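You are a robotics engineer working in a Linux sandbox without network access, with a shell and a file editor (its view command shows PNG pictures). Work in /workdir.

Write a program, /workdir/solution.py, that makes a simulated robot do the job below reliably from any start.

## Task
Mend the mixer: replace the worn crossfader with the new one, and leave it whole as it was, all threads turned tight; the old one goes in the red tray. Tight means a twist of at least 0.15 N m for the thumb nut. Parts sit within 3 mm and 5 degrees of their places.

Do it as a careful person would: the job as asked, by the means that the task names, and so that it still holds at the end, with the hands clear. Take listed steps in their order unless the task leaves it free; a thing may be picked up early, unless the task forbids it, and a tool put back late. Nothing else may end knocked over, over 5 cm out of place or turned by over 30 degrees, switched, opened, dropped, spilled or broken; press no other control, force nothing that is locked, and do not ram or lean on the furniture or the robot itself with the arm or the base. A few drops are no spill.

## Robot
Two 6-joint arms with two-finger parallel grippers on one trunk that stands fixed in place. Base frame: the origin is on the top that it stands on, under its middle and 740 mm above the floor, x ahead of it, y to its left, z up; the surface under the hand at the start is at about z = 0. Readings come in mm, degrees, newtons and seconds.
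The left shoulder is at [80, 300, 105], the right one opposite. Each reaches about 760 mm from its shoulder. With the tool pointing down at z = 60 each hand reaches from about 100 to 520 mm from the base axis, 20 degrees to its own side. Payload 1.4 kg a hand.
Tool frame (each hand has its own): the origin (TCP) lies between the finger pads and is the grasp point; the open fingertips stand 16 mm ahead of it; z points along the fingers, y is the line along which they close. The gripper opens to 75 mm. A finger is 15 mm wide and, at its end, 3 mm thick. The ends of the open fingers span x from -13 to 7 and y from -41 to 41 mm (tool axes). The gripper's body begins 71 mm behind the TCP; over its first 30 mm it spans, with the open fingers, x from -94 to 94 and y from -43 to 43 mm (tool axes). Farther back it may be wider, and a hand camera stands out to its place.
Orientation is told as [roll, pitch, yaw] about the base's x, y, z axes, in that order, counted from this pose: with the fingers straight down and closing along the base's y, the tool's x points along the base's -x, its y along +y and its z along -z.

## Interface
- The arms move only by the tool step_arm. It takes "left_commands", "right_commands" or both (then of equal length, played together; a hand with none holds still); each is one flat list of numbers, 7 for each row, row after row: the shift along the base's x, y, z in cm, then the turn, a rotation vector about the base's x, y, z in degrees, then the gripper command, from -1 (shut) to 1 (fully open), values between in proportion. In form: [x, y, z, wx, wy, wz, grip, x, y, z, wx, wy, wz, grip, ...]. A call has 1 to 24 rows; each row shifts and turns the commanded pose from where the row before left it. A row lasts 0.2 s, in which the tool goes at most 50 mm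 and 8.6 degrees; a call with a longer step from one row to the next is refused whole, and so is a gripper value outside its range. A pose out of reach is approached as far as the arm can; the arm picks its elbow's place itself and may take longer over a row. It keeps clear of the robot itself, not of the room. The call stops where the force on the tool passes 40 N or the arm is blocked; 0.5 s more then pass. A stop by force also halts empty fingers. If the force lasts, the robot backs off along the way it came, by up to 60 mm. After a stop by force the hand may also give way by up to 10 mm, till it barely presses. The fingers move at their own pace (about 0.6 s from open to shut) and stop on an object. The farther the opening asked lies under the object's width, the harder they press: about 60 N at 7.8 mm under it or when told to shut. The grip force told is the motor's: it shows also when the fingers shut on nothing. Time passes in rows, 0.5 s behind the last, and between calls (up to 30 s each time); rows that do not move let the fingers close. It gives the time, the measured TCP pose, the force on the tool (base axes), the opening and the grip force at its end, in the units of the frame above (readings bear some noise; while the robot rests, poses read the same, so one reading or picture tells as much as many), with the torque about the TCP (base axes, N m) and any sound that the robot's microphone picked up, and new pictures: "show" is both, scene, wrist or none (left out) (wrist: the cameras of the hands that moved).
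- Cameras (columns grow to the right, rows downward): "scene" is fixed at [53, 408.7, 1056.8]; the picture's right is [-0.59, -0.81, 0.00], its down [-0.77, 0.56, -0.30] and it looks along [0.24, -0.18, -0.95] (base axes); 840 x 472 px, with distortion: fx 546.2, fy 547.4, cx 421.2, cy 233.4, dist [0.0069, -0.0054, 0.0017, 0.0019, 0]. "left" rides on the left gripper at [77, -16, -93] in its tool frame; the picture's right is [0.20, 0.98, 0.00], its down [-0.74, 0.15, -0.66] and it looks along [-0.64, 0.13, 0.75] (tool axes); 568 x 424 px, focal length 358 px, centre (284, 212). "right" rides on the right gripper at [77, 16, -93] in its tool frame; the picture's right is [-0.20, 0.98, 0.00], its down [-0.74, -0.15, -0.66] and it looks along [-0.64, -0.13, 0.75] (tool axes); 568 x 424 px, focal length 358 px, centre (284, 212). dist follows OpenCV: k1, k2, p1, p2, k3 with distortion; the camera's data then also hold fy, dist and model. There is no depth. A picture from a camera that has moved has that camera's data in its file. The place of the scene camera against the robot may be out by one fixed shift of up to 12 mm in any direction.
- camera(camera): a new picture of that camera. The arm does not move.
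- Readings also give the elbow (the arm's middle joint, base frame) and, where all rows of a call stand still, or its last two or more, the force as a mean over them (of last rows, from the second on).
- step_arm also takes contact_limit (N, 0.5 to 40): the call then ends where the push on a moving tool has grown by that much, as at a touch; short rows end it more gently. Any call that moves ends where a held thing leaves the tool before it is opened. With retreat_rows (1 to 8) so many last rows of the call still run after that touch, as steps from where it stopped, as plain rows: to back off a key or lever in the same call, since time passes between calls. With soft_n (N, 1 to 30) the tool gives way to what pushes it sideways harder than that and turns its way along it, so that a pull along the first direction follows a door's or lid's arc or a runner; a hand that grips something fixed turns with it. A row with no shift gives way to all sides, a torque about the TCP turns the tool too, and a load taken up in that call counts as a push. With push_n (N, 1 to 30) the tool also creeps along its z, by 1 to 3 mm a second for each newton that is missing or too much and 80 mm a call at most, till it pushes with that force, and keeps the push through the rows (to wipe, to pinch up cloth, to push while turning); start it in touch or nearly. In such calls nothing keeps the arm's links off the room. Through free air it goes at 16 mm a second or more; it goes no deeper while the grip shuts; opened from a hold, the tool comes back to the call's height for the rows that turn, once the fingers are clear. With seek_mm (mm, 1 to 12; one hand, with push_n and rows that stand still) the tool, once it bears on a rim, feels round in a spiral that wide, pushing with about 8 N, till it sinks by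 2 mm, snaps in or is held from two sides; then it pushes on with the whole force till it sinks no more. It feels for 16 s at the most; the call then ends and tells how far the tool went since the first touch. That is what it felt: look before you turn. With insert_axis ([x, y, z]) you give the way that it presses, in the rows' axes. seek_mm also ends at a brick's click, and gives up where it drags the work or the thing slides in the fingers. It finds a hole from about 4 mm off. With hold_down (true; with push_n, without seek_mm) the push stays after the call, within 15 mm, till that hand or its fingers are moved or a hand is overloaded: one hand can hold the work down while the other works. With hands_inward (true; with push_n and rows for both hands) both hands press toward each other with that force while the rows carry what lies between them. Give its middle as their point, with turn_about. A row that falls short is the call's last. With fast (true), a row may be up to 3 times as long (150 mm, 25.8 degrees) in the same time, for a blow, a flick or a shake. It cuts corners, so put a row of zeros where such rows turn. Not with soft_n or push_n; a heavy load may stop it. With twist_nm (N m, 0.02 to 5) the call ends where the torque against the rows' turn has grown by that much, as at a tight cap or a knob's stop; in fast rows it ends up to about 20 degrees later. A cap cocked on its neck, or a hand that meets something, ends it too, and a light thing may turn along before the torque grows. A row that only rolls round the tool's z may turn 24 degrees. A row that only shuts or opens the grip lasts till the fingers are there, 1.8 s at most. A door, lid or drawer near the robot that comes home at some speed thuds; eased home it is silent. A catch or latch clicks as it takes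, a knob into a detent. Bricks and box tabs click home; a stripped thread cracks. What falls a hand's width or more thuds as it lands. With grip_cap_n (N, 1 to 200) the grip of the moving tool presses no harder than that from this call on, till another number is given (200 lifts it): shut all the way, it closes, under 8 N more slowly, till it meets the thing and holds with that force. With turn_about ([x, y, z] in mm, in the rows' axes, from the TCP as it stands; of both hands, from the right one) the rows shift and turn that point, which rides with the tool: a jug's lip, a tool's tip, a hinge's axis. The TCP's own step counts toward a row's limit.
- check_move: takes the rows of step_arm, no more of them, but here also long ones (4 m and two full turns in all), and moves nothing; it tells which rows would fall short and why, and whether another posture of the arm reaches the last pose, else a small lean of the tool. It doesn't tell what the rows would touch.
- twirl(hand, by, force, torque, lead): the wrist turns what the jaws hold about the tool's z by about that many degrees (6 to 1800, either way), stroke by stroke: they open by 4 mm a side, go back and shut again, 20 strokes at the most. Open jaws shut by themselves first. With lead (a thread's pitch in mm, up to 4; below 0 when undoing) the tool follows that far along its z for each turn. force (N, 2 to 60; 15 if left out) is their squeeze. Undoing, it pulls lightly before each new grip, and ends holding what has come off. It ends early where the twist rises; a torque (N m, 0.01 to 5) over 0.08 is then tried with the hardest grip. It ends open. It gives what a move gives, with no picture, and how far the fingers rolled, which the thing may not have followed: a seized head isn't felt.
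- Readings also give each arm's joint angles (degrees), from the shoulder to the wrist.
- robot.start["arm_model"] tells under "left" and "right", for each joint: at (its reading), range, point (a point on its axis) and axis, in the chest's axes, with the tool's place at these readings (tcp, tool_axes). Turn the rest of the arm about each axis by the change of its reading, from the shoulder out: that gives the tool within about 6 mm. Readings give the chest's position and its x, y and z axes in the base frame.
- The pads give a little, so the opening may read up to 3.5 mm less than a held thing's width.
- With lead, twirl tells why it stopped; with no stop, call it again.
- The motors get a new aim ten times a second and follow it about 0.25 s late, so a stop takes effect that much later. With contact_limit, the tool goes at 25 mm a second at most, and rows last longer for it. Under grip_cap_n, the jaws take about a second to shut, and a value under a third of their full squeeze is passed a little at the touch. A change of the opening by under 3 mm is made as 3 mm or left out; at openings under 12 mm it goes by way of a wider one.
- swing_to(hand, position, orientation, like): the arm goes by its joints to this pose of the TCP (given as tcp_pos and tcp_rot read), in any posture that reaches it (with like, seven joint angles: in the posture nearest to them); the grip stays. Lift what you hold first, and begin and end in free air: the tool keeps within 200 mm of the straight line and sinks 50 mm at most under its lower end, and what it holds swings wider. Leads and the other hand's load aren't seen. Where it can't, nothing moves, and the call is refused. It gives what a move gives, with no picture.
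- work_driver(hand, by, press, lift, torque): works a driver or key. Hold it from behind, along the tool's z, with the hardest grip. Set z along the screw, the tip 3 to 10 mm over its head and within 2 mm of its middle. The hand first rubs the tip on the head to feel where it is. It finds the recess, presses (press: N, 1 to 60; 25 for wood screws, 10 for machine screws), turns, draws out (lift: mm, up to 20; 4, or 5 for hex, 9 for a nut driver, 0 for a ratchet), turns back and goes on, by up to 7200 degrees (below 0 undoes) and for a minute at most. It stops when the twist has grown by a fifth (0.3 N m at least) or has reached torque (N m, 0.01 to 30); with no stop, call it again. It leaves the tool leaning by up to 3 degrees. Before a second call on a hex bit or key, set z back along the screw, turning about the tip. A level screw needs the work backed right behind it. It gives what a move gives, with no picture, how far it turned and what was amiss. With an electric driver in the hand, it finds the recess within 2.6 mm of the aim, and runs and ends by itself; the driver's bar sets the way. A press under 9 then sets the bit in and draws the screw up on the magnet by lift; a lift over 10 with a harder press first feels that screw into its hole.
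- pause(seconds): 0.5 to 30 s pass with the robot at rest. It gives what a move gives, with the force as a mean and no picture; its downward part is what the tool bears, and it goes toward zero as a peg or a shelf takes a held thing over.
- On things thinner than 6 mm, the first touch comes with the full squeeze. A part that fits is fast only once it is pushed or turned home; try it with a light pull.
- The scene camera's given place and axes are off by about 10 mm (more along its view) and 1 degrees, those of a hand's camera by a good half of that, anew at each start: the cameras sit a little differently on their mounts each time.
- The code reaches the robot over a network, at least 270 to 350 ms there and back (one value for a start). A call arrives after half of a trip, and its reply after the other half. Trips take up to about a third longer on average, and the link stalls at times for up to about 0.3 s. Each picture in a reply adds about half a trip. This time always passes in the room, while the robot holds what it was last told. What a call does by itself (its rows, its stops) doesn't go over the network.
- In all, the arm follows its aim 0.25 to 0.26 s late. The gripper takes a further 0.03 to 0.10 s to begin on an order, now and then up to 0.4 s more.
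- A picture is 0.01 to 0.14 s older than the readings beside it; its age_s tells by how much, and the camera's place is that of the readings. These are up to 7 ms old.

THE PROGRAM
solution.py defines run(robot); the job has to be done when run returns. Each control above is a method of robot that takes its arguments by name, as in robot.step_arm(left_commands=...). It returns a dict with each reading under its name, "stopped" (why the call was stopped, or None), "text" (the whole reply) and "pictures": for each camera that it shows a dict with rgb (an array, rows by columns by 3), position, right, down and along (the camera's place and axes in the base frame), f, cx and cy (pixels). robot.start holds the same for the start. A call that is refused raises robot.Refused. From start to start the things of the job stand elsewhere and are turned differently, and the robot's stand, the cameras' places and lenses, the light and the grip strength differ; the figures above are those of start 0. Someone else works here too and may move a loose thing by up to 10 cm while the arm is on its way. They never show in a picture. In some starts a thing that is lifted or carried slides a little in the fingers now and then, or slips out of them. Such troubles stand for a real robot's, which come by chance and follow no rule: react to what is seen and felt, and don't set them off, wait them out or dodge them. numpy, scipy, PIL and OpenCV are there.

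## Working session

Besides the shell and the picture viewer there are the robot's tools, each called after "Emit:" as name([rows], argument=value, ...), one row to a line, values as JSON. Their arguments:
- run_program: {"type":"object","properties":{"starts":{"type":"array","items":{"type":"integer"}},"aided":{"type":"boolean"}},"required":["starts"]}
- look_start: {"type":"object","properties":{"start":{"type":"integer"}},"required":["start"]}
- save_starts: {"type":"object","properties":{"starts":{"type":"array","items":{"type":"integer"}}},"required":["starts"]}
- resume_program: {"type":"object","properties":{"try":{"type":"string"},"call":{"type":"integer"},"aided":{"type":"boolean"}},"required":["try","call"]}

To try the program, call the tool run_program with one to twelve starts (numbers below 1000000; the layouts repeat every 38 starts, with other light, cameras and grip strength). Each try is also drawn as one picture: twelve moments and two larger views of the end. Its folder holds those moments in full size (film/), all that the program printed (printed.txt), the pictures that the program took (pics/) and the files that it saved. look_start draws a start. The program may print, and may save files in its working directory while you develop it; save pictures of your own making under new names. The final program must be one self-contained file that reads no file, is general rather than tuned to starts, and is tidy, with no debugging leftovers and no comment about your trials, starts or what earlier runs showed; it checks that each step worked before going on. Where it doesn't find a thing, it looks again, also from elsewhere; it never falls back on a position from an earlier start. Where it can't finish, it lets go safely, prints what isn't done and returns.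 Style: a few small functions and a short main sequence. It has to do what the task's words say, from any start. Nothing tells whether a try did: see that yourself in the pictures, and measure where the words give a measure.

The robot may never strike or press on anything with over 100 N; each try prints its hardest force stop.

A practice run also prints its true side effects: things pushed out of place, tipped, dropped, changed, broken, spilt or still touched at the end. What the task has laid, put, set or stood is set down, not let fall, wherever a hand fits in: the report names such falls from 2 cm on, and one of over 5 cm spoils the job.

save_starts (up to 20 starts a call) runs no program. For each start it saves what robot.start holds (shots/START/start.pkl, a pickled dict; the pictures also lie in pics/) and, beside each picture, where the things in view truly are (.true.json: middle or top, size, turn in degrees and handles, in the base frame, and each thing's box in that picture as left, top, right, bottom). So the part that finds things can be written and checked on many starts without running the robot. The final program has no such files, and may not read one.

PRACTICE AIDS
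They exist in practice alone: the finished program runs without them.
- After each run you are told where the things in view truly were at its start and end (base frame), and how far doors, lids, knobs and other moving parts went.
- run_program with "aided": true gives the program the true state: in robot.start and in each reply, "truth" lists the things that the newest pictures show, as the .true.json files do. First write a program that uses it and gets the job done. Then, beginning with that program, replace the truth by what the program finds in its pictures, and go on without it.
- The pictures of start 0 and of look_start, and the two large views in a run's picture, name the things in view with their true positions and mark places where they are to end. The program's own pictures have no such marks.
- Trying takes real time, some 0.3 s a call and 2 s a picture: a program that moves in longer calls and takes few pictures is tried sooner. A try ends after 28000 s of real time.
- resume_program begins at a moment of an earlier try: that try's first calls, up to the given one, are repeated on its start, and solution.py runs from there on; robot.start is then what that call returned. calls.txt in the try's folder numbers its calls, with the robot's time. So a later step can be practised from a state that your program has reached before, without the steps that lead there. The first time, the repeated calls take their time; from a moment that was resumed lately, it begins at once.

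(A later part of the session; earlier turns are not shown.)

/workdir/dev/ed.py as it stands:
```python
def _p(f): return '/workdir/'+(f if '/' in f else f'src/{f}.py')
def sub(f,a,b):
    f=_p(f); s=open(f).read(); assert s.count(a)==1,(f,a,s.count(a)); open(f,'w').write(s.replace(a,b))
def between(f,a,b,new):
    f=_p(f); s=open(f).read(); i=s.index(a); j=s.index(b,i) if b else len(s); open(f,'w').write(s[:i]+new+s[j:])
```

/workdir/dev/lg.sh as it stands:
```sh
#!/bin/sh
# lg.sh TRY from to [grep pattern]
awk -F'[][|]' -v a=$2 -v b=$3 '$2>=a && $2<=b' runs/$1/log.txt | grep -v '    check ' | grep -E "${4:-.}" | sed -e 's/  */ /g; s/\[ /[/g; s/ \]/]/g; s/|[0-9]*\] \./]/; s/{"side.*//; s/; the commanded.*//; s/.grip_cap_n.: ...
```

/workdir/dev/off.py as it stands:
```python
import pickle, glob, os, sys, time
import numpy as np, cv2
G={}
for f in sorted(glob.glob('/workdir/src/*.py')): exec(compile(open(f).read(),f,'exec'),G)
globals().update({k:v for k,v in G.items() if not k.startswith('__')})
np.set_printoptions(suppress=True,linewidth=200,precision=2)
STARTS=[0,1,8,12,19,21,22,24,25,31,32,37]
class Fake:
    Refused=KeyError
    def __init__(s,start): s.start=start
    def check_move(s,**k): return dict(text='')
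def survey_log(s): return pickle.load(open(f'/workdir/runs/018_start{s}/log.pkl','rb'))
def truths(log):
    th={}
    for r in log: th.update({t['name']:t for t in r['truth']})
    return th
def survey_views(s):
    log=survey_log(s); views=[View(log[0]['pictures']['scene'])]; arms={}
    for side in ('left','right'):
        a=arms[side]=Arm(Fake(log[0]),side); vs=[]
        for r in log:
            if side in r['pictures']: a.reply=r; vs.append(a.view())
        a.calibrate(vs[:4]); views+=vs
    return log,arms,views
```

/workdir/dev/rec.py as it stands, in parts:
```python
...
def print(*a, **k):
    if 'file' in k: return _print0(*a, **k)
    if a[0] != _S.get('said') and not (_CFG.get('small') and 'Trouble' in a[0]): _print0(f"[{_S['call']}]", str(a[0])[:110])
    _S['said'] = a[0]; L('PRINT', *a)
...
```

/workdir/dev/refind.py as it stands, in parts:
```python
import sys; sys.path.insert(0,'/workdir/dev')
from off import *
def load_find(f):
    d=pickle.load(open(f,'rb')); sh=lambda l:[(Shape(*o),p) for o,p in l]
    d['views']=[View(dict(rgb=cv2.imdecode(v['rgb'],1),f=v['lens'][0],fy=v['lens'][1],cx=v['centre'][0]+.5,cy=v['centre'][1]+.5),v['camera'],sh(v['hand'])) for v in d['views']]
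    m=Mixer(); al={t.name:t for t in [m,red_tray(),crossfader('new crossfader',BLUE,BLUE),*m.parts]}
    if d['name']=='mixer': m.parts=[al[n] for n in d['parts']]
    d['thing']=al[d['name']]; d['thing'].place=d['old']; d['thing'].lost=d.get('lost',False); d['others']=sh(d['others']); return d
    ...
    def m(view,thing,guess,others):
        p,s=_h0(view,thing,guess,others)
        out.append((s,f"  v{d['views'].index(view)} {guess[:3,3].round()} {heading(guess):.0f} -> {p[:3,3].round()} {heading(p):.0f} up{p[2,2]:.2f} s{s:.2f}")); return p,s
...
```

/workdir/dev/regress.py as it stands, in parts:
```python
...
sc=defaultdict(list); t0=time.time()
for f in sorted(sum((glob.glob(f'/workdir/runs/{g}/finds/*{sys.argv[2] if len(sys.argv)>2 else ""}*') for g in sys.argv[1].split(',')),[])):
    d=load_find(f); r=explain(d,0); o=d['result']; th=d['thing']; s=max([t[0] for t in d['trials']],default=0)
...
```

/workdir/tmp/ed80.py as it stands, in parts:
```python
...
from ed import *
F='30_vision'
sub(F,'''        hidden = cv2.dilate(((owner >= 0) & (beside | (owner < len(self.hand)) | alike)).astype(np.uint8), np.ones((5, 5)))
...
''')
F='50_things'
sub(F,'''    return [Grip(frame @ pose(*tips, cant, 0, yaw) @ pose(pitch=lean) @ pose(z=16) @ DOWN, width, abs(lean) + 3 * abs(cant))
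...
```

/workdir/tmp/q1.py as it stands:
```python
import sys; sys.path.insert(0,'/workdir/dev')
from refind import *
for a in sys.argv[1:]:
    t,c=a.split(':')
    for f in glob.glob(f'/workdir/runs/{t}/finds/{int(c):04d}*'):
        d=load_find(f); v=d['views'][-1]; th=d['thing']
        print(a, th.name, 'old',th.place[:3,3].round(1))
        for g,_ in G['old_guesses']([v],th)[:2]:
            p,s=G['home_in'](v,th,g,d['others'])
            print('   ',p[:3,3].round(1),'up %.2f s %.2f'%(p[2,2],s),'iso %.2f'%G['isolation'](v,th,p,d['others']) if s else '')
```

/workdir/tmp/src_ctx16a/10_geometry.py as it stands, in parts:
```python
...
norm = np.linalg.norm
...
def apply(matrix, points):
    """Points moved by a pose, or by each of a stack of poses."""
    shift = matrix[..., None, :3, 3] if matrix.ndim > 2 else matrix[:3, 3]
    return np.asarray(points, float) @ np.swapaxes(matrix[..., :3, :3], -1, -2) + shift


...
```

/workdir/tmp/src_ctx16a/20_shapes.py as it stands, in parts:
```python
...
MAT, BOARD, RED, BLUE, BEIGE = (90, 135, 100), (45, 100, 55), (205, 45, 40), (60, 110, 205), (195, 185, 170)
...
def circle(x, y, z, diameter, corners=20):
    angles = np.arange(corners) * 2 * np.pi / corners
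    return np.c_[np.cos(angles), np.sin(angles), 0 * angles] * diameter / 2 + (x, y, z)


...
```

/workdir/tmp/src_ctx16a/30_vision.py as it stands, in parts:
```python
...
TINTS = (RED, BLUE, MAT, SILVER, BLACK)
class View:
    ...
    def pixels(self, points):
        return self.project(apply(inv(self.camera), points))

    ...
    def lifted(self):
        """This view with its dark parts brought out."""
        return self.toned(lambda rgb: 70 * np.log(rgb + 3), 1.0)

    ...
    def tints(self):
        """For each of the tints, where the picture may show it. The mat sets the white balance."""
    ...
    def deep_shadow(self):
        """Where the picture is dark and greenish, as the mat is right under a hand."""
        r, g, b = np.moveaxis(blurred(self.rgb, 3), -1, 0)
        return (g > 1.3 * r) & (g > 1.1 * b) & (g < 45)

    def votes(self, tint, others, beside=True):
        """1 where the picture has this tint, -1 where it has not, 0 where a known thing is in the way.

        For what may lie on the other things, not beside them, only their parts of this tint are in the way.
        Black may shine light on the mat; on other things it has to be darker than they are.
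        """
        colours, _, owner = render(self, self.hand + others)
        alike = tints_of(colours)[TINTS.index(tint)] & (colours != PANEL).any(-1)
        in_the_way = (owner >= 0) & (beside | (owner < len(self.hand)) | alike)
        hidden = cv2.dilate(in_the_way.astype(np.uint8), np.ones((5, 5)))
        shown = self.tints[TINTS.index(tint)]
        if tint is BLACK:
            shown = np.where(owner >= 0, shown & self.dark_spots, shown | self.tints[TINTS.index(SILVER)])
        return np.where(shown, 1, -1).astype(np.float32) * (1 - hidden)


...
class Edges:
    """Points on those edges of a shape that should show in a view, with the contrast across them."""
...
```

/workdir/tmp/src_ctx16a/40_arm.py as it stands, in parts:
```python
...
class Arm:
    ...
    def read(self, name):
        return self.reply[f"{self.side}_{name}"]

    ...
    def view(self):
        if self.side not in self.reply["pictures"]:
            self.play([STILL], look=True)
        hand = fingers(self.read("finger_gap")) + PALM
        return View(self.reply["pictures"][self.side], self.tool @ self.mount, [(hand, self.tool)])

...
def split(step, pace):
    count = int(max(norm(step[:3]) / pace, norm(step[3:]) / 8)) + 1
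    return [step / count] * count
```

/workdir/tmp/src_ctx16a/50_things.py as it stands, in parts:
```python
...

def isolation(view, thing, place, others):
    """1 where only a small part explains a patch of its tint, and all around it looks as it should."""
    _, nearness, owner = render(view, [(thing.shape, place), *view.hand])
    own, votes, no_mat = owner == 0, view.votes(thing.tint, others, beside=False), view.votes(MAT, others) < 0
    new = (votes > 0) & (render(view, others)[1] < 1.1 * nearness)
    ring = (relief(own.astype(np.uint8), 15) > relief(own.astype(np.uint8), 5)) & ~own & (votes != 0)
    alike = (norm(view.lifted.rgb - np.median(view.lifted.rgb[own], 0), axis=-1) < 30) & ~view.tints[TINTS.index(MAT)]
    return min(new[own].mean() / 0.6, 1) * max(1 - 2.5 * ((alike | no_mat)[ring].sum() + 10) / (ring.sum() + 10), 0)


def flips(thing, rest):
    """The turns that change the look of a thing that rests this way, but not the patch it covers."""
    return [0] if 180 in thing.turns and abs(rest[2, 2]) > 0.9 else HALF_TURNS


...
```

```bash
cd /workdir && W=190 sh dev/lg.sh 048_start317 420 440 | head -40; echo; W=190 sh dev/lg.sh 048_start321 362 380 | head -40; echo;  W=190 sh dev/lg.sh 048_start313 800 816 | head -30
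```

```text
[420] l 6 d [0. 0. 50.] [0. 0. 0.] -> [297. 123.6 130.3] [3.5 1.7 -69.1] gap 29.8 F [0.1 0.9 -0.2] Tz -0.01 PIC 
[420|1155] track face plate True q=0.86 moved [-0.2 3.4 -0. 0.2 0. 0.] miss [81.2 45.2 -67.5]
[420|1155] STEP 10 screw_on left nut 
[424|1155] plan left nut w23.4 lean10 to [442.5 240.8 70.1] roll 78->-29
[426] l 24 d [41.6 381.3 -54.3] [-10.8 -4.2 24.6] -> [341.7 504.8 76.5] [0.6 -10.1 -44.6] gap 41.8 F [1.5 -0.3 0.4] Tz 0.03 
[427] l 8 d [-1.9 -1.5 -0.4] [0.1 1.3 0.4] -> [338. 504.4 78.2] [0.1 -9.4 -43.9] gap 41.8 F [-0.6 -1. -0.5] Tz 0.01 PIC 
[427|1168] find left nut 1 (array([339.6, 500.2, -6.7]), 136, np.float64(1.0))
[427|1168] locate left nut at [339.6 500.2 -6.7] up [0. 0. 1.] hd 136 truth []
[428] l 13 d [-0.4 -2.2 -45.1] [-0.5 -0.4 -0.4] -> [337.4 501.6 33.1] [-0.1 -9.9 -44.4] gap 41.8 F [0.7 0.9 -0.7] Tz -0.02 
[429] l 1 d [0. 0. -5.] [0. 0. 0.] -> [338.8 502.6 30.8] [0.3 -10. -44.5] gap 41.8 F [-2.8 -0.7 0.5] Tz -0.03 
[430] l 1 d [0. 0. -5.] [-0.1 0.3 0.] -> [338.3 502.9 25.1] [0.2 -10. -44.4] gap 41.8 F [0.2 0.8 1.7] Tz 0.01 
[431] l 1 d [0. 0. -5.] [-0.2 0.2 0.] -> [338.8 501.9 20.] [-0.3 -9.9 -44.4] gap 41.8 F [0.5 0.9 2.] Tz -0.03 
[432] l 1 d [0. 0. -5.] [0.2 -0.1 0.] -> [338.9 501.9 15.8] [-0.3 -9.9 -44.4] gap 41.8 F [3.3 2.1 1.7] Tz -0.05 
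[433] l 1 d [0. 0. -5.] [0.1 -0.1 0.] -> [338.3 502.7 15.7] [-0.3 -9.9 -44.3] gap 41.8 F [1.6 0.5 6.5] Tz -0.04 
[434] l 1 d [0. 0. -5.] [0.1 -0.1 0.] -> [338.1 503.4 15.1] [-0.3 -9.9 -44.2] gap 41.8 F [1.7 1.9 10.3] Tz -0.03 
[435] l 3 d [0.7 1.8 18.] [-0.3 -0.1 0.2] -> [338. 503. 18.6] [-0.6 -10. -44.1] gap 41.8 F [-2. -1.5 -1.1] Tz 0.0 
[435|1181] feel_level left nut level -3.3
[436] l 11 d [-3.1 1.3 7.8] [0.5 -0.4 -0.1] -> [336.1 505.2 28.1] [0.4 -10. -44.6] gap 41.8 F [0. 0. -0.8] Tz 0.01 PIC 
[436|1184] track left nut False q=0.11 moved [-1.2 1.8 -0. 0. -0. -0.] miss [1.8 -3.7 -31.4]
[436|1184] PRINT Trouble: the left nut is not where it was.
[437] l 1 d [0. 0. 0.] [0. 0. 0.] -> [336.1 505.2 28.1] [0.4 -10. -44.6] gap 41.8 F [-1.3 0.1 -1.] Tz 0.0 
[439] l 6 d [-0.1 0. 50.] [0. 0. 0.] -> [335.8 504.8 75.5] [-0.1 -10. -44.4] gap 41.8 F [1. 0.3 -1.4] Tz 0.0 PIC 

[362] l 1 d [0. 0. 0.] [0. 0. 0.] -> [311.9 460.8 21.5] [2.6 -0.1 -45.1] gap 11.8 F [-0.4 0.1 -0.1] Tz 0.06 {cap200} 
[363] l 6 d [-0.1 0. 55.] [0. 0. 0.] -> [304.6 455.8 68.2] [-0.1 0.3 -45.] gap 11.8 F [-0.6 -1.2 -3.6] Tz 0.0 
[364|1000] plan face plate w11.6 lean0 to [264.5 191.7 57.1] roll 69->-5
[366] l 24 d [-103.9 -345.2 58.5] [-6.8 -2.4 -0.7] -> [205.4 112.5 132.4] [-1.6 -6.1 -45.7] gap 11.8 F [-0.3 -0.9 -2.] Tz 0.0 
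[367] l 6 d [-0.7 0.9 0.3] [0.9 0. 0.4] -> [205.8 112. 132.5] [-1.3 -5.7 -45.4] gap 11.8 F [-0.4 0.4 -3.5] Tz -0.01 PIC 
[367|1010] inspect face plate q=0.92 moved [-0.4 0. -5.5 -2.9 -1.5 -0.4]
[368] l 12 d [-3.3 8.8 -10.3] [5.3 2.3 0.7] -> [202. 119.6 122.4] [0.8 -0.7 -44.8] gap 11.8 F [-0.1 0.2 -3.4] Tz -0.01 PIC 
[368|1014] track face plate True q=0.75 moved [1.5 1.6 -0.5 0.1 0.1 -0.1] miss [61. 72.2 -27.1]
[368|1014] inspect face plate q=0.92 moved [-0.6 0.5 -5.5 -2.9 -1.5 -0.4]
[369] l 12 d [2.3 2.3 -15.7] [0.4 0.5 0.] -> [204.8 121.7 106.2] [0.8 -0.2 -44.9] gap 11.8 F [-0.3 -0.3 -3.3] Tz -0.01 PIC 
[369|1018] track face plate True q=0.71 moved [1. 0.9 -0.2 0.1 0.1 -0.1] miss [61. 72.2 -27.1]
[369|1018] inspect face plate q=0.92 moved [-0.6 0.6 -5.5 -2.9 -1.5 -0.4]
[370] l 11 d [0.5 1.2 0.3] [0.2 0.2 0.] -> [205.5 123.3 106.7] [0.9 0.2 -44.9] gap 11.8 F [-0.8 -0.4 -1.8] Tz 0.01 PIC 
[370|1021] track face plate True q=0.66 moved [-2.9 -0.2 1. 0.1 0.1 0.1] miss [60.9 72.4 -26.9]
[370|1021] inspect face plate q=0.92 moved [-0.9 0.5 -5.2 -2.8 -1.4 -0.4]
[371] l 11 d [-2.6 -0.8 0.4] [-0.2 -0.1 0.] -> [202.6 122. 107.2] [0.6 0. -44.8] gap 11.8 F [0.1 -0.6 -2.4] Tz 0.03 PIC 
[371|1025] track face plate True q=0.73 moved [1.6 -0.5 -0.2 -0. 0.1 -0.1] miss [60.4 72.3 -27.1]
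[371|1025] inspect face plate q=0.91 moved [-0.6 0.6 -5.5 -2.9 -1.5 -0.4]
[372] l 11 d [1.7 -0. 0.2] [0.3 0.1 0.] -> [205.2 122.3 107.9] [1. 0.1 -44.9] gap 11.8 F [1. -0.7 -3.] Tz -0.01 PIC 
[372|1028] track face plate True q=0.72 moved [0.3 0.3 0.1 0. 0. 0.] miss [61. 72.4 -26.8]
[372|1028] inspect face plate q=0.92 moved [-0.9 0.5 -5.2 -2.9 -1.4 -0.4]
[373] l 5 d [0. 0. -8.] [0. 0. 0.] -> [205.3 121.8 102.9] [1. -0.2 -44.9] gap 11.8 F [1.5 -2. 1.6] Tz 0.0 
[374] l 20 d [-0. -0. 0.] [0. 0. 0.] -> [203.2 123.8 101.7] [0.8 0.3 -44.6] gap 11.8 F [-1. -0.2 -1.6] Tz 0.02 
[375] l 10 d [0. 0. -29.] [0. 0. 0.] -> [203.4 121.5 86.6] [1.1 -0.9 -44.6] gap 11.8 F [-1.2 -3.5 12.2] Tz -0.1 
[375|1038] SINKS face plate True [1.5 -1.3 2.9] entry-depth 0
[376] l 2 d [-1.8 -0.8 10.7] [-0.7 -0.8 0.3] -> [203. 121.8 87.8] [1.1 -1. -44.5] gap 11.8 F [-0.2 -4.9 1.1] Tz -0.08 
[377] l 1 d [0. 0. 0.] [0. 0. 0.] -> [202.4 124.1 85.9] [1.5 -0.8 -44.5] gap 30.0 F [-0.1 -0.6 1.] Tz -0.01 
[378] l 6 d [0.2 -0.2 50.] [0. 0. 0.] -> [201.4 124.8 132.3] [1.6 -0.4 -44.7] gap 30.0 F [-1.2 0.7 -1.7] Tz 0.0 PIC 
[378|1042] track face plate True q=0.88 moved [1. -0.6 7.5 4.7 -0.5 0.2] miss [63.1 68.9 -63.6]
[378|1042] PRINT Trouble: the face plate does not lie flat.
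[379] l 1 d [-2.2 3.5 0.7] [0.8 0. -0.2] -> [201.7 128.7 133.9] [2.8 0. -44.8] gap 30.0 F [0.5 2. -1.8] Tz -0.05 

[800] l 1 d [0. 0. -5.] [0.1 0.1 0.2] -> [226.1 212. 78.5] [0.1 -11.4 40.1] gap 23.4 F [-1.5 0.4 23.3] Tz 0.01 
[801] l 1 d [0. 0. -5.] [0.1 0.1 0.2] -> [224.2 212. 76.7] [0.3 -11.3 39.9] gap 23.4 F [-1.7 2.2 27.] Tz -0.04 
[802] l 1 d [0. 0. -5.] [0. -0.1 0.3] -> [224.2 211.8 76.5] [0.3 -11.3 39.9] gap 23.4 F [-1.5 1.5 31.4] Tz 0.0 
[803] l 1 d [0. 0. -5.] [-0.1 -0.1 0.3] -> [224.2 211.8 76.3] [0. -11.5 40.1] gap 23.4 F [-2. 1.4 37.6] Tz -0.03 
[804] l 5 d [-2.1 0.6 32.9] [-0.5 -0.9 -1.7] -> [226.1 211.7 81.] [-1. -11.9 40.4] gap 23.6 F [-0.8 1.1 3.9] Tz 0.03 
[805] l 1 d [0. 0. 0.] [0. 0. 0.] -> [226. 211.7 81.3] [-1. -12. 40.4] gap 31.6 F [-0.5 0.2 1.1] Tz 0.03 
[806] l 1 d [0. 0. 0.] [0. 0. 0.] -> [226.1 211.8 81.3] [-1. -12. 40.4] gap 23.4 F [-0.4 -0.3 1.1] Tz 0.04 
[807] l 1 d [0. 0. -5.] [0. 0. 0.] -> [225.7 211.2 80.6] [-1. -12. 40.2] gap 23.4 F [0.6 1. 13.1] Tz -0.01 
[808] l 1 d [0. 0. -5.] [0. 0. 0.2] -> [225.6 211.2 80.5] [-1.2 -12.2 40.2] gap 23.4 F [1. 0.9 15.8] Tz 0.01 
[809] l 1 d [0. 0. -5.] [0. 0.3 0.2] -> [225.4 211.1 80.1] [-1.3 -12.2 40.3] gap 23.4 F [-0.4 1. 20.9] Tz -0.01 
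[810] l 1 d [0. 0. -5.] [0.1 0.2 0.1] -> [225.5 210.9 78.7] [-1. -12.1 40.1] gap 23.4 F [-0.8 1.1 24.8] Tz 0.04 
[811] l 1 d [0. 0. -5.] [-0.1 0.1 0.3] -> [224.3 211.9 76.9] [-0.8 -11.8 40.2] gap 23.4 F [-1.7 1.4 29.5] Tz 0.0 
[812] l 1 d [0. 0. -5.] [0. -0.2 0.1] -> [224.4 212. 76.7] [-1. -12. 40.1] gap 23.4 F [-2.7 1.5 34.] Tz 0.04 
[813] l 1 d [0. 0. -5.] [0. 0. 0.2] -> [225. 211.9 81.] [-1.7 -12.3 40.] gap 23.4 F [-1.2 0.3 3.8] Tz 0.01 STOP stopped in row 1 (left hand): the force on the tool passed its limit at 40 N (
[813|2292] PRINT Trouble: stopped in row 1 (left hand): the force on the tool passed its limit at 40 N (the readings are from after the stop)
[814] l 1 d [0.3 -0.1 -0.2] [0.3 0.4 -1.1] -> [225.2 211.5 81.] [-1.4 -12.3 39.4] gap 23.4 F [-0.8 0.6 3.8] Tz 0.02 
[816] l 4 d [0.1 0. 30.] [0. 0. 0.] -> [224.4 211.5 104.7] [-0.6 -12. 38.9] gap 23.4 F [-0.8 0.8 -1.8] Tz 0.02 
```

```bash
cd /workdir && W=190 sh dev/lg.sh 048_start313 740 800 'plan|SINKS|inspect|track|HEARD|STEP' | head -40; echo;  W=190 sh dev/lg.sh 048_start313 816 872 'plan|SINKS|inspect|HEARD|STEP|locate' | head -30; W=190 sh dev/lg.sh 048_start313 790 803
```

```text
[741|2143] STEP 14 press_on red cap 
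[745|2143] plan red cap w23.4 lean10 to [221.6 204. 61.4] roll -46->-67
[757|2169] track red cap True q=0.58 moved [-0.7 0. -0. -0. -0. 0.4] miss [3. -0.7 -28.1]
[758|2172] track red cap True q=0.51 moved [0. 0.1 -0. -0. -0. -0.] miss [3.8 -1.6 -19.7]
[759|2175] track red cap True q=0.54 moved [0.3 0.3 -0. -0. -0. -0.1] miss [2.2 0.5 -23.6]
[762|2179] plan red cap w23.4 lean10 to [221.6 204. 61.4] roll -47->-67
[765|2188] inspect red cap q=0.58 moved [0.5 0.4 0.1 0. -0.1 0.]
[765|2188] track red cap True q=0.75 moved [-0.4 0.2 0.5 0.6 -0. -0.1] miss [2.1 1.5 -23.6]
[766|2192] track red cap True q=0.71 moved [-0.2 0.1 0.1 0.3 0. 0.] miss [2.3 1.7 -23.6]
[766|2192] inspect red cap q=0.44 moved [-4.2 -3.5 -1.3 -0.2 0.3 -0.]
[767|2195] track red cap True q=0.72 moved [-0.4 0.3 0.3 0.1 0.2 0.1] miss [2.3 1.8 -23.5]
[767|2195] inspect red cap q=0.37 moved [-4.2 -3.5 -1.3 -0.2 0.3 -0.]
[768|2199] track red cap True q=0.72 moved [-0. -0.3 0.1 0. 0. -0.] miss [2.2 1.8 -23.6]
[768|2199] inspect red cap q=0.50 moved [-4.3 -3.6 -1.2 -0.3 0.3 -0.]
[769|2202] track red cap True q=0.72 moved [-0. 0. -0.4 -0.1 -0. -0.1] miss [-2.7 -2.2 -24.9]
[769|2202] inspect red cap q=0.38 moved [-4.1 -3.4 -1.4 -0.2 0.2 0.]
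[773|2212] SINKS red cap False [-0.9 -1.6 10.] entry-depth 1
[774|2215] track red cap True q=0.72 moved [-0.2 -0.1 -0. -0. 0.1 0.1] miss [-3.6 -3.8 -23.2]
[774|2215] inspect red cap q=0.36 moved [-4.1 -3.5 -1.2 -0.2 0.2 -0.]
[775|2219] track red cap True q=0.72 moved [0.4 0.6 -0.1 0.1 -0. 0.1] miss [-3.7 -3.6 -23.2]
[775|2219] inspect red cap q=0.43 moved [-4.1 -3.4 -1.2 -0.2 0.2 0.]
[776|2222] track red cap True q=0.73 moved [-0.2 0. 0.1 -0. -0.1 -0.1] miss [-3.6 -3.7 -23.2]
[776|2222] inspect red cap q=0.39 moved [-0.3 -0.2 -0.1 0. -0. 0.]
[780|2232] SINKS red cap False [0.6 0.8 10.] entry-depth 1
[781|2235] track red cap True q=0.72 moved [-0.3 -0.7 0.2 0. 0. -0.] miss [-3.7 -3.5 -23.2]
[781|2235] inspect red cap q=0.47 moved [-0.3 -0.3 -0.1 -0. 0. 0.]
[782|2239] track red cap True q=0.73 moved [0.3 0.3 -0.1 -0. 0. 0.1] miss [-3.9 -3.9 -23.3]
[782|2239] inspect red cap q=0.52 moved [-0.2 -0.1 -0.2 0.1 -0.1 0.]
[783|2242] track red cap True q=0.73 moved [-0.2 -0.3 -0.2 -0. -0. -0.1] miss [-3.8 -3.8 -23.4]
[783|2242] inspect red cap q=0.42 moved [-0.1 -0.1 -0.2 0.1 -0.1 0.]
[787|2252] SINKS red cap False [0.2 -1.1 10.] entry-depth 1
[788|2255] track red cap True q=0.71 moved [0.1 0.5 0. -0. -0. 0.] miss [-4. -4. -23.1]
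[788|2255] inspect red cap q=0.44 moved [-0.1 -0.1 -0. 0. -0. 0.]
[789|2259] track red cap True q=0.72 moved [-0. -0.3 -0.1 -0. -0. -0.1] miss [-4. -4. -23.2]
[789|2259] inspect red cap q=0.38 moved [-0.1 -0.1 -0.1 0. -0. 0.]
[792|2268] SINKS red cap True [-1. 3.5 -1.7] entry-depth 1

[818|2295] plan red cap w23.4 lean10 to [200. -60. 0.] roll -66->-23
[821|2305] inspect red cap q=0.43 moved [5.6 -5.7 1.9 -0.2 -0.2 -0.]
[831|2320] locate red cap at [208. -68. -0.] up [0. 0. 1.] hd -135 truth []
[835|2320] plan red cap w13.5 lean0 to [220.4 204.3 61.8] roll 61->15
[838|2331] locate red cap at [205.8 -68.9 -0.7] up [0. 0. 1.] hd -135 truth []
[851|2354] plan red cap w13.5 lean0 to [220.4 204.3 61.8] roll 61->15
[854|2363] inspect red cap q=0.57 moved [0.2 -0.3 -0.1 -0. -0. -0.]
[855|2367] inspect red cap q=0.51 moved [-0. 0. -0.1 -0. -0. 0.]
[856|2371] inspect red cap q=0.55 moved [-0.5 0.6 -0.2 0. 0. 0.]
[859|2379] SINKS red cap True [-0.5 0.4 1.6] entry-depth 1
[867] l 1 d [0. 0. -5.] [0.2 0.5 -0.3] -> [220.2 205.7 81.3] [0. -1.1 -49.7] gap 13.4 F [-0.9 -0.9 25.8] Tz 0.05 HEARD snap 
[790] l 5 d [0. 0. -8.] [0. 0. 0.] -> [226.7 210.4 91.8] [-0.2 -11.1 40.4] gap 23.2 F [0.3 0.5 1.] Tz -0.01 
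[791] l 20 d [-0. -0. 0.] [0. 0. 0.] -> [227. 211.1 90.2] [0.2 -11.3 40.3] gap 23.2 F [1.3 -0.4 -0.4] Tz -0.04 
[792] l 4 d [0. 0. -9.] [0. 0. 0.] -> [226.3 211.2 83.4] [0.2 -11.3 40.3] gap 23.2 F [0. -1.1 3.8] Tz 0.02 
[792|2268] SINKS red cap True [-1. 3.5 -1.7] entry-depth 1
[793] l 1 d [0.3 1. -1.4] [0.4 -0.2 0.1] -> [226.4 211.4 83.4] [0.2 -11.4 40.3] gap 23.2 F [0.2 0.7 2.9] Tz -0.02 
[794] l 1 d [0. 0. 0.] [0. 0. 0.] -> [226.1 211.9 81.5] [0.2 -11.4 40.2] gap 31.2 F [0.2 0.7 0.9] Tz 0.03 
[795] l 1 d [0. 0. 0.] [0. 0. 0.] -> [226. 211.9 81.] [0.2 -11.4 40.3] gap 23.4 F [-0.6 0.3 2.3] Tz 0.04 
[796] l 1 d [0. 0. -5.] [0. 0. 0.] -> [225.9 211.6 80.8] [0.1 -11.4 40.2] gap 23.4 F [0. 0.2 6.7] Tz 0.01 
[797] l 1 d [0. 0. -5.] [0.1 0.1 0.1] -> [226.3 212.1 80.7] [0. -11.4 40.3] gap 23.4 F [-1.4 0.1 8.] Tz 0.06 
[798] l 1 d [0. 0. -5.] [0.1 0.1 0.] -> [225.8 211.7 80.6] [-0.4 -11.6 40.] gap 23.4 F [-1. 2.7 14.5] Tz -0.05 
[799] l 1 d [0. 0. -5.] [0.3 0.4 0.3] -> [226. 212. 78.9] [0. -11.4 40.1] gap 23.4 F [-1.9 2.2 17.9] Tz -0.04 
[800] l 1 d [0. 0. -5.] [0.1 0.1 0.2] -> [226.1 212. 78.5] [0.1 -11.4 40.1] gap 23.4 F [-1.5 0.4 23.3] Tz 0.01 
[801] l 1 d [0. 0. -5.] [0.1 0.1 0.2] -> [224.2 212. 76.7] [0.3 -11.3 39.9] gap 23.4 F [-1.7 2.2 27.] Tz -0.04 
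[802] l 1 d [0. 0. -5.] [0. -0.1 0.3] -> [224.2 211.8 76.5] [0.3 -11.3 39.9] gap 23.4 F [-1.5 1.5 31.4] Tz 0.0 
[803] l 1 d [0. 0. -5.] [-0.1 -0.1 0.3] -> [224.2 211.8 76.3] [0. -11.5 40.1] gap 23.4 F [-2. 1.4 37.6] Tz -0.03 
```

```bash
cd /workdir && cat > tmp/ed81.py <<'E'
import sys; sys.path.insert(0,'/workdir/dev')
from ed import *
sub('30_vision','''    def votes(self, tint''','''    def votes(self, tint''')
sub('50_things','''    alike = (norm(view.lifted.rgb - np.median(view.lifted.rgb[own], 0), axis=-1) < 30) & ~view.tints[TINTS.index(MAT)]
    return min(new[own].mean() / 0.6, 1) * max(1 - 2.5 * ((alike | no_mat)[ring].sum() + 10) / (ring.sum() + 10), 0)
''','''    alike = (norm(view.lifted.rgb - np.median(view.lifted.rgb[own], 0), axis=-1) < 30) & ~view.tints[TINTS.index(MAT)]
    odd = (alike | no_mat) & ~view.deep_shadow
    return min(new[own].mean() / 0.6, 1) * max(1 - 2.5 * (odd[ring].sum() + 10) / (ring.sum() + 10), 0)
''')
E
python3 tmp/ed81.py; cat > tmp/q3.py <<'E'
"""lost small parts: old against new isolation"""
import sys; sys.path.insert(0,'/workdir/dev')
from refind import *
cv2.setNumThreads(1)
new=G['isolation']
src=open('/workdir/tmp/src_ctx16a/50_things.py').read(); i=src.index('def isolation'); j=src.index('def flips')
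H=dict(G); exec(src[i:j],H); old=H['isolation']
n=0
fs=sorted(sum((glob.glob(f'/workdir/runs/{g}/finds/*') for g in sys.argv[1].split(',')),[]))
for f in fs[int(sys.argv[2])::2]:
    if 'nut' not in f and 'cap' not in f: continue
    d=load_find(f); th=d['thing']
    if not th.lost: continue
    n+=1
    rec=[]
    def both(view,thing,place,others):
        a,b=old(view,thing,place,others),new(view,thing,place,others); rec.append((a,b,place)); return b
    G['isolation']=both
    r=G['find'](d['views'],th,d['others'],lambda p:0.22)
    if any(b-a>0.05 for a,b,_ in rec):
        G['isolation']=old
        o=G['find'](d['views'],th,d['others'],lambda p:0.22)
        fm=lambda p:None if p is None else f"{apply(p,(0,0,9)).round()} up{p[2,2]:.1f}"
        if (r is None)!=(o is None) or (r is not None and (norm((r-o)[:2,3])>5 or abs(r[2,2]-o[2,2])>.2)):
            print(f[14:-4].replace('/finds/',':'),'was',fm(o),'now',fm(r),flush=True)
print(n)
E
(timeout 560 python3 tmp/q3.py '048*,047*,046*,042*' 0 > tmp/q3a.txt 2>&1 &  timeout 560 python3 tmp/q3.py '048*,047*,046*,042*' 1 > tmp/q3b.txt 2>&1; wait); cat tmp/q3a.txt tmp/q3b.txt
```

```text
042_start10:0198_right-cap was None now [218.  51.  19.] up0.0
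042_start10:0247_right-cap was None now [222.  44.  11.] up-1.0
042_start10:0401_red-cap was [ 141. -207.    8.] up0.0 now [ 144. -206.    0.] up-0.0
```

```bash
cd /workdir && python3 dev/refind.py 042_start10:198 042_start10:247 042_start10:401 | grep -v '^  v' ; W=150 sh dev/lg.sh 042_start10 190 260 'DROP|find|locate' | head -20; (nohup sh -c "python3 tmp/q3.py '048*,047*,046*' 0 > tmp/q3a.txt 2>&1; python3 tmp/q3.py '048*,047*,046*' 1 >> tmp/q3a.txt 2>&1" >/dev/null 2>&1 &)
```

```text
/workdir/runs/042_start10/finds/0198_right-cap.pkl old (array([118.37,  39.72, 144.33]), 120)
54 trials
/workdir/runs/042_start10/finds/0247_right-cap.pkl old (array([118.37,  39.72, 144.33]), 120)
54 trials
/workdir/runs/042_start10/finds/0401_red-cap.pkl old (array([ 145.96, -199.89,   28.51]), -19)
6 trials
[191|446] find right cap LOST 1 None
[193|461] find right cap LOST 1 None
[195|474] find right cap LOST 1 None
[198|489] find right cap LOST 1 None
[201|505] find right cap LOST 1 None
[204|519] find right cap LOST 1 None
[206|532] find right cap LOST 1 None
[208|545] find right cap LOST 1 None
[210|554] find right cap LOST 1 None
[213|569] find right cap LOST 1 None
[215|578] find right cap LOST 1 None
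[218|589] find right cap LOST 1 None
[232|606] find right cap LOST 1 None
[234|618] find right cap LOST 1 None
[240|636] find right cap LOST 1 None
[242|649] find right cap LOST 1 None
[244|662] find right cap LOST 1 None
[247|677] find right cap LOST 1 None
[250|695] find right cap LOST 1 None
[253|710] find right cap LOST 1 None
```

View /workdir/tmp/o.png

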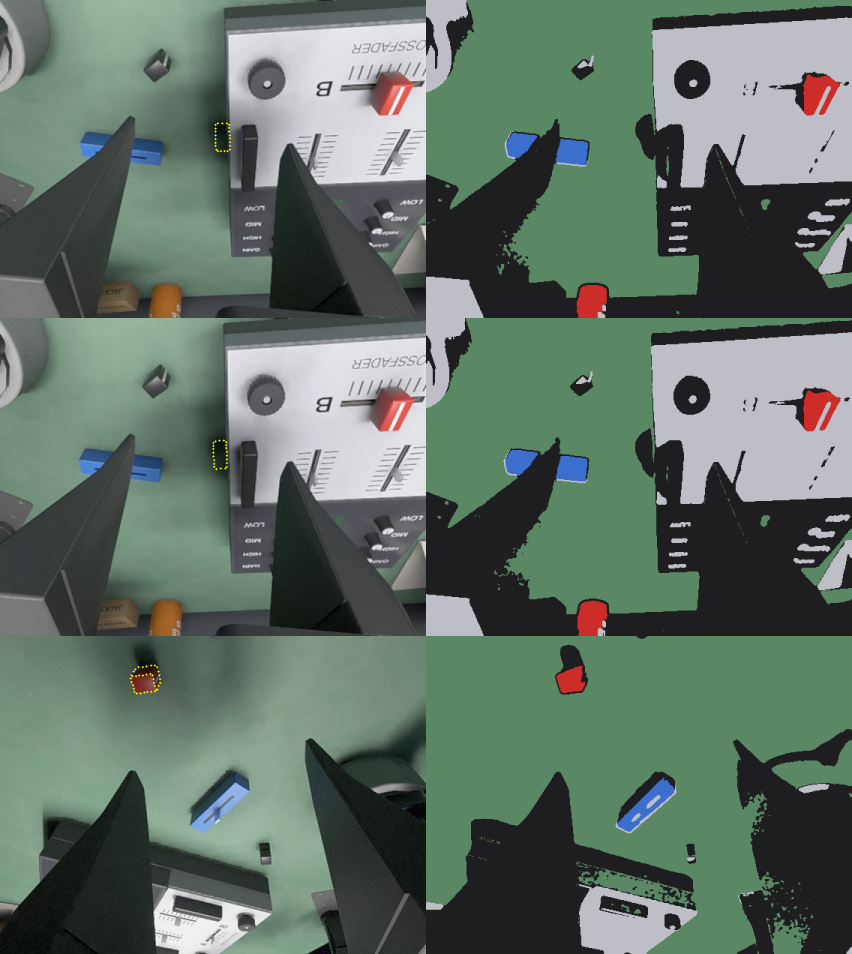

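```bash
cd /workdir && pkill -f q3.py; sleep 1; pkill -f q3.py; cat > tmp/ed82.py <<'E'
import sys; sys.path.insert(0,'/workdir/dev')
from ed import *
sub('50_things','''    odd = (alike | no_mat) & ~view.deep_shadow
''','''    odd = alike | (no_mat & ~view.deep_shadow)
''')
E
python3 tmp/ed82.py; python3 dev/refind.py 042_start10:198 042_start10:247 | grep -v '^  v' ; python3 tmp/q1.py 048_start313:419 048_start313:426 048_start313:488; python3 - <<'E'
import sys; sys.path.insert(0,'/workdir/dev')
from refind import *
for c in (198,247):
    d=load_find(glob.glob(f'/workdir/runs/042_start10/finds/{c:04d}*')[0])
    print(G['find'](d['views'],d['thing'],d['others'],lambda p:0.22))
E
```

```text
/workdir/runs/042_start10/finds/0198_right-cap.pkl old (array([118.37,  39.72, 144.33]), 120)
54 trials
/workdir/runs/042_start10/finds/0247_right-cap.pkl old (array([118.37,  39.72, 144.33]), 120)
54 trials
048_start313:419 left nut old [239.  360.8  -2.7]
    [236.8 361.5  -6.3] up 1.00 s 0.53 iso 0.97
    [231.6 369.6   7.5] up 0.00 s 0.31 iso 0.74
048_start313:426 left nut old [241.5 361.4  -5. ]
    [235.9 361.8  -8.6] up 1.00 s 0.39 iso 0.89
    [230.1 373.    0.3] up -0.00 s 0.34 iso 0.71
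048_start313:488 left nut old [242.  361.8  -5.5]
    [237.1 361.2  -4.9] up 1.00 s 0.58 iso 0.76
    [234.  371.   -4.3] up -0.00 s 0.31 iso 0.00
[[  0.     0.75   0.66 212.45]
 [  0.     0.66  -0.75  57.65]
 [ -1.     0.     0.    19.26]
 [  0.     0.     0.     1.  ]]
[[  0.     0.74   0.68 209.87]
 [  0.     0.68  -0.74  56.55]
 [ -1.     0.    -0.    15.59]
 [  0.     0.     0.     1.  ]]
```

```bash
cd /workdir && python3 - <<'E'
import sys; sys.path.insert(0,'/workdir/dev')
from refind import *
ims=[]
for c in (198,247):
    d=load_find(glob.glob(f'/workdir/runs/042_start10/finds/{c:04d}*')[0])
    v=d['views'][-1]; th=d['thing']
    r=G['find'](d['views'],th,d['others'],lambda p:0.22)
    p,s=G['home_in'](v,th,r,d['others']); print(s,G['isolation'](v,th,r,d['others']), d['truth'][:0])
    u=v.pixels(r[:3,3]).astype(int); b=np.s_[u[1]-60:u[1]+60,u[0]-60:u[0]+60]
    im=np.clip(255*(v.rgb/255)**.45,0,255).astype(np.uint8); m=im.copy(); m[v.deep_shadow]=(0,160,0)
    for w in v.pixels(apply(r,Edges(v.plain,th.shape,r,v.hand,30).points)): cv2.circle(m,tuple(w.round().astype(int).tolist()),0,(255,255,0),-1)
    ims.append(cv2.resize(np.hstack([im[b],m[b]]),(720,360),interpolation=cv2.INTER_CUBIC))
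cv2.imwrite('tmp/o.png',np.vstack(ims)[...,::-1])
E
grep -i -E 'drop|cap' runs/042_start10/printed.txt | head
```

```text
0.3644672533224709 0.6654676258992807 []
0.4385370805380165 0.8765432098765432 []
```

View /workdir/tmp/o.png

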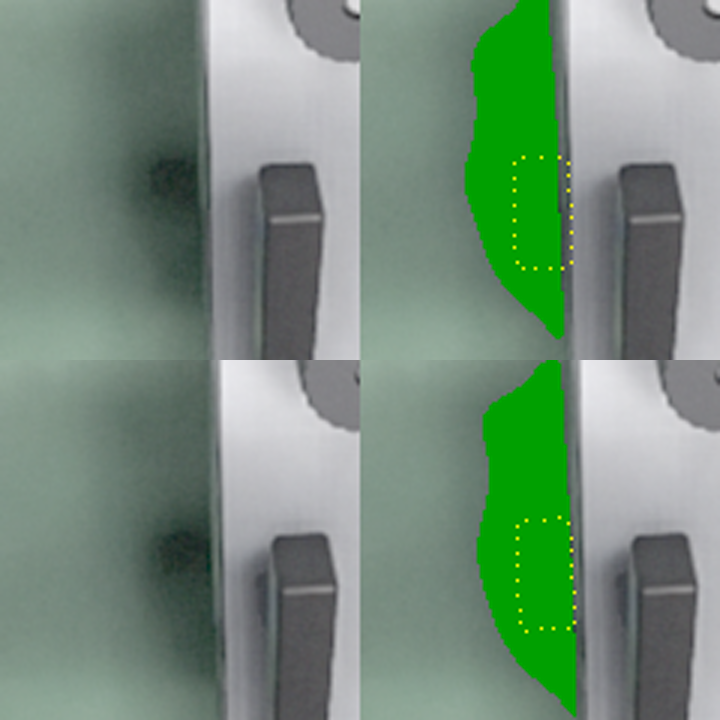

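```bash
cd /workdir && cat > tmp/ed83.py <<'E'
import sys; sys.path.insert(0,'/workdir/dev')
from ed import *
sub('50_things','''    odd = alike | (no_mat & ~view.deep_shadow)
''','''    shaded = view.deep_shadow & (view.deep_shadow[own].mean() < 0.5)
    odd = alike | (no_mat & ~shaded)
''')
E
python3 tmp/ed83.py; python3 tmp/q1.py 048_start313:419 048_start313:426 048_start313:488; 
(timeout 560 python3 tmp/q3.py '048*,047*,046*,041*' 0 > tmp/q3a.txt 2>&1 &  timeout 560 python3 tmp/q3.py '048*,047*,046*,041*' 1 > tmp/q3b.txt 2>&1; wait); cat tmp/q3a.txt tmp/q3b.txt
```

```text
048_start313:419 left nut old [239.  360.8  -2.7]
    [236.8 361.5  -6.3] up 1.00 s 0.53 iso 0.97
    [231.6 369.6   7.5] up 0.00 s 0.31 iso 0.74
048_start313:426 left nut old [241.5 361.4  -5. ]
    [235.9 361.8  -8.6] up 1.00 s 0.39 iso 0.89
    [230.1 373.    0.3] up -0.00 s 0.34 iso 0.71
048_start313:488 left nut old [242.  361.8  -5.5]
    [237.1 361.2  -4.9] up 1.00 s 0.58 iso 0.76
    [234.  371.   -4.3] up -0.00 s 0.31 iso 0.00
048_start313:0456_left-nut was None now [237. 362.   2.] up1.0
048_start313:0462_left-nut was None now [237. 361.   3.] up1.0
048_start313:0468_left-nut was None now [237. 361.   4.] up1.0
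048_start313:0474_left-nut was None now [237. 361.   5.] up1.0
20
048_start313:0419_left-nut was None now [237. 361.   3.] up1.0
048_start313:0426_left-nut was None now [236. 362.   0.] up1.0
048_start313:0434_left-nut was None now [236. 362.   1.] up1.0
048_start313:0442_left-nut was None now [236. 362.  -0.] up1.0
048_start313:0488_left-nut was None now [237. 361.   4.] up1.0
20
```

```bash
cd /workdir && (nohup python3 tmp/q3.py '042*' 0 > tmp/q3a.txt 2>&1 &) ; python3 dev/show.py 048_start317 1 2 436; W=200 sh dev/lg.sh 048_start335 27 783 'plan|PRINT|locate|STEP' | head -50; W=200 sh dev/lg.sh 048_start335 440 452
```

```text
[27|99] locate mixer at [245.2 16.7 2.9] up [-0. 0. 1.] hd 174 truth []
[27|99] STEP 0 stand_up new crossfader 
[442|110] plan new crossfader w23.5 lean72 to [-110.5 -165.5 10.] roll -22->-85
[445|279] locate new crossfader at [7.5 -148.1 13.1] up [-0. -1. -0.] hd -73 truth []
[448|289] PRINT Trouble: a pose is out of reach.
[454|300] locate new crossfader at [12.9 -146.7 8.7] up [-0. -1. -0.] hd -73 truth []
[668|300] plan new crossfader w23.5 lean42 to [-110.5 -165.5 10.] roll -14->-84
[670|401] locate new crossfader at [10.5 -149.4 18.9] up [0. -1. -0.] hd -73 truth []
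[672|408] PRINT Trouble: a pose is out of reach.
[678|419] locate new crossfader at [12.8 -148.1 12.1] up [0. -1. -0.] hd -73 truth []
[684|419] plan new crossfader w23.5 lean42 to [-110.5 -165.5 10.] roll -14->-84
[687|449] locate new crossfader at [10.4 -149.5 18.1] up [0. -1. -0.] hd -73 truth []
[689|456] PRINT Trouble: a pose is out of reach.
[695|467] locate new crossfader at [12.9 -147.6 10.4] up [-0. -1. -0.] hd -73 truth []
[710|467] plan new crossfader w23.5 lean42 to [-172.2 -167.8 10.] roll -14->-68
[713|499] locate new crossfader at [10.5 -149.3 19.] up [0. -1. -0.] hd -73 truth []
[715|505] PRINT Trouble: a pose is out of reach.
[721|516] locate new crossfader at [12.9 -146.5 9.1] up [-0. -1. -0.] hd -73 truth []
[727|516] plan new crossfader w23.5 lean65 to [-280. 29. 10.] roll 12->-40
[729|540] locate new crossfader at [12.6 -150.3 18.6] up [-0. -1. -0.] hd -73 truth []
[736|558] plan new crossfader w23.5 lean65 to [-280. 29. 10.] roll 13->-40
[745|579] locate new crossfader at [-278.3 27.7 30.4] up [0. -1. 0.] hd 0 truth []
[753|597] plan new crossfader w7.8 lean30 to [-157.1 199.2 2.8] roll 111->48
[757|617] locate new crossfader at [-306.8 22.7 26.5] up [-0. -1. 0.] hd 2 truth []
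[761|617] plan new crossfader w7.8 lean30 to [-157.1 199.2 2.8] roll 108->48
[765|640] locate new crossfader at [-306.8 23. 23.8] up [-0. -1. -0.] hd 2 truth []
[770|652] plan new crossfader w7.8 lean30 to [-157.1 199.2 2.8] roll 108->48
[781|673] locate new crossfader at [-164.4 194.5 6.2] up [-0. -0. 1.] hd 76 truth []
[783|673] STEP 1 pull_off left cap 
[442|110] plan new crossfader w23.5 lean72 to [-110.5 -165.5 10.] roll -22->-85
[444] r 24 d [-160.5 173.3 -5.9] [4.3 8.5 110.1] -> [20.7 -129.3 145.7] [23.6 -0.5 107.] gap 40.9 F [-0.4 -0.5 0.1] Tz 0.0 
[445] r 12 d [0.1 0.3 -59.6] [0. 0. 0.] -> [20. -126.5 85.9] [24. -0.8 107.1] gap 40.9 F [0. -0.5 -0.6] Tz 0.02 PIC 
[445|279] find new crossfader 1 (array([7.5, -148.1, 13.1]), -73, np.float64(-0.0))
[445|279] locate new crossfader at [7.5 -148.1 13.1] up [-0. -1. -0.] hd -73 truth []
[446] r 14 d [9.1 2.4 -35.2] [-0.4 -0.1 -0.3] -> [29.6 -123.8 50.] [24. -0.3 106.8] gap 40.9 F [1. 0.2 -0.5] Tz 0.03 PIC 
[446|284] track new crossfader True q=0.57 moved [0.3 0.6 1.7 -0.1 -0. -0.1] miss [-21.7 -23.7 -35.1]
[447] r 12 d [-9.8 -2.4 -20.4] [-0.1 -0. -0.1] -> [20. -127.5 33.2] [24.8 -0.2 106.9] gap 40.9 F [-0.5 -0.3 1.] Tz 0.01 PIC 
[447|287] track new crossfader True q=0.44 moved [-0.1 0.4 -0.3 -0.2 -0. -0.] miss [-12.2 -19.6 -18.6]
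[448] r 11 d [-0.3 1.6 -4.] [0.2 -0.8 -0.3] -> [20. -127.5 33.2] [24.8 -0.2 106.9] gap 40.9 F [0.1 0.3 0.5] Tz 0.02 PIC [('right hand out of reach, approached as far as the arm can', "row 1 (row 1: th
[448|289] PRINT Trouble: a pose is out of reach.
[449] r 1 d [-0.4 0.9 -3.] [0.2 -0.6 -0.1] -> [20. -127.6 33.2] [24.8 -0.2 106.9] gap 40.9 F [-0.5 -0.3 0.3] Tz 0.02 [('right hand out of reach, approached as far as the arm can', "row 1 (row 1: the a
[451] r 6 d [0. 0. 50.] [0. 0. 0.] -> [20.6 -127.4 80.4] [24.9 0.2 106.9] gap 40.9 F [0.1 -1. -1.1] Tz 0.0 PIC 
```

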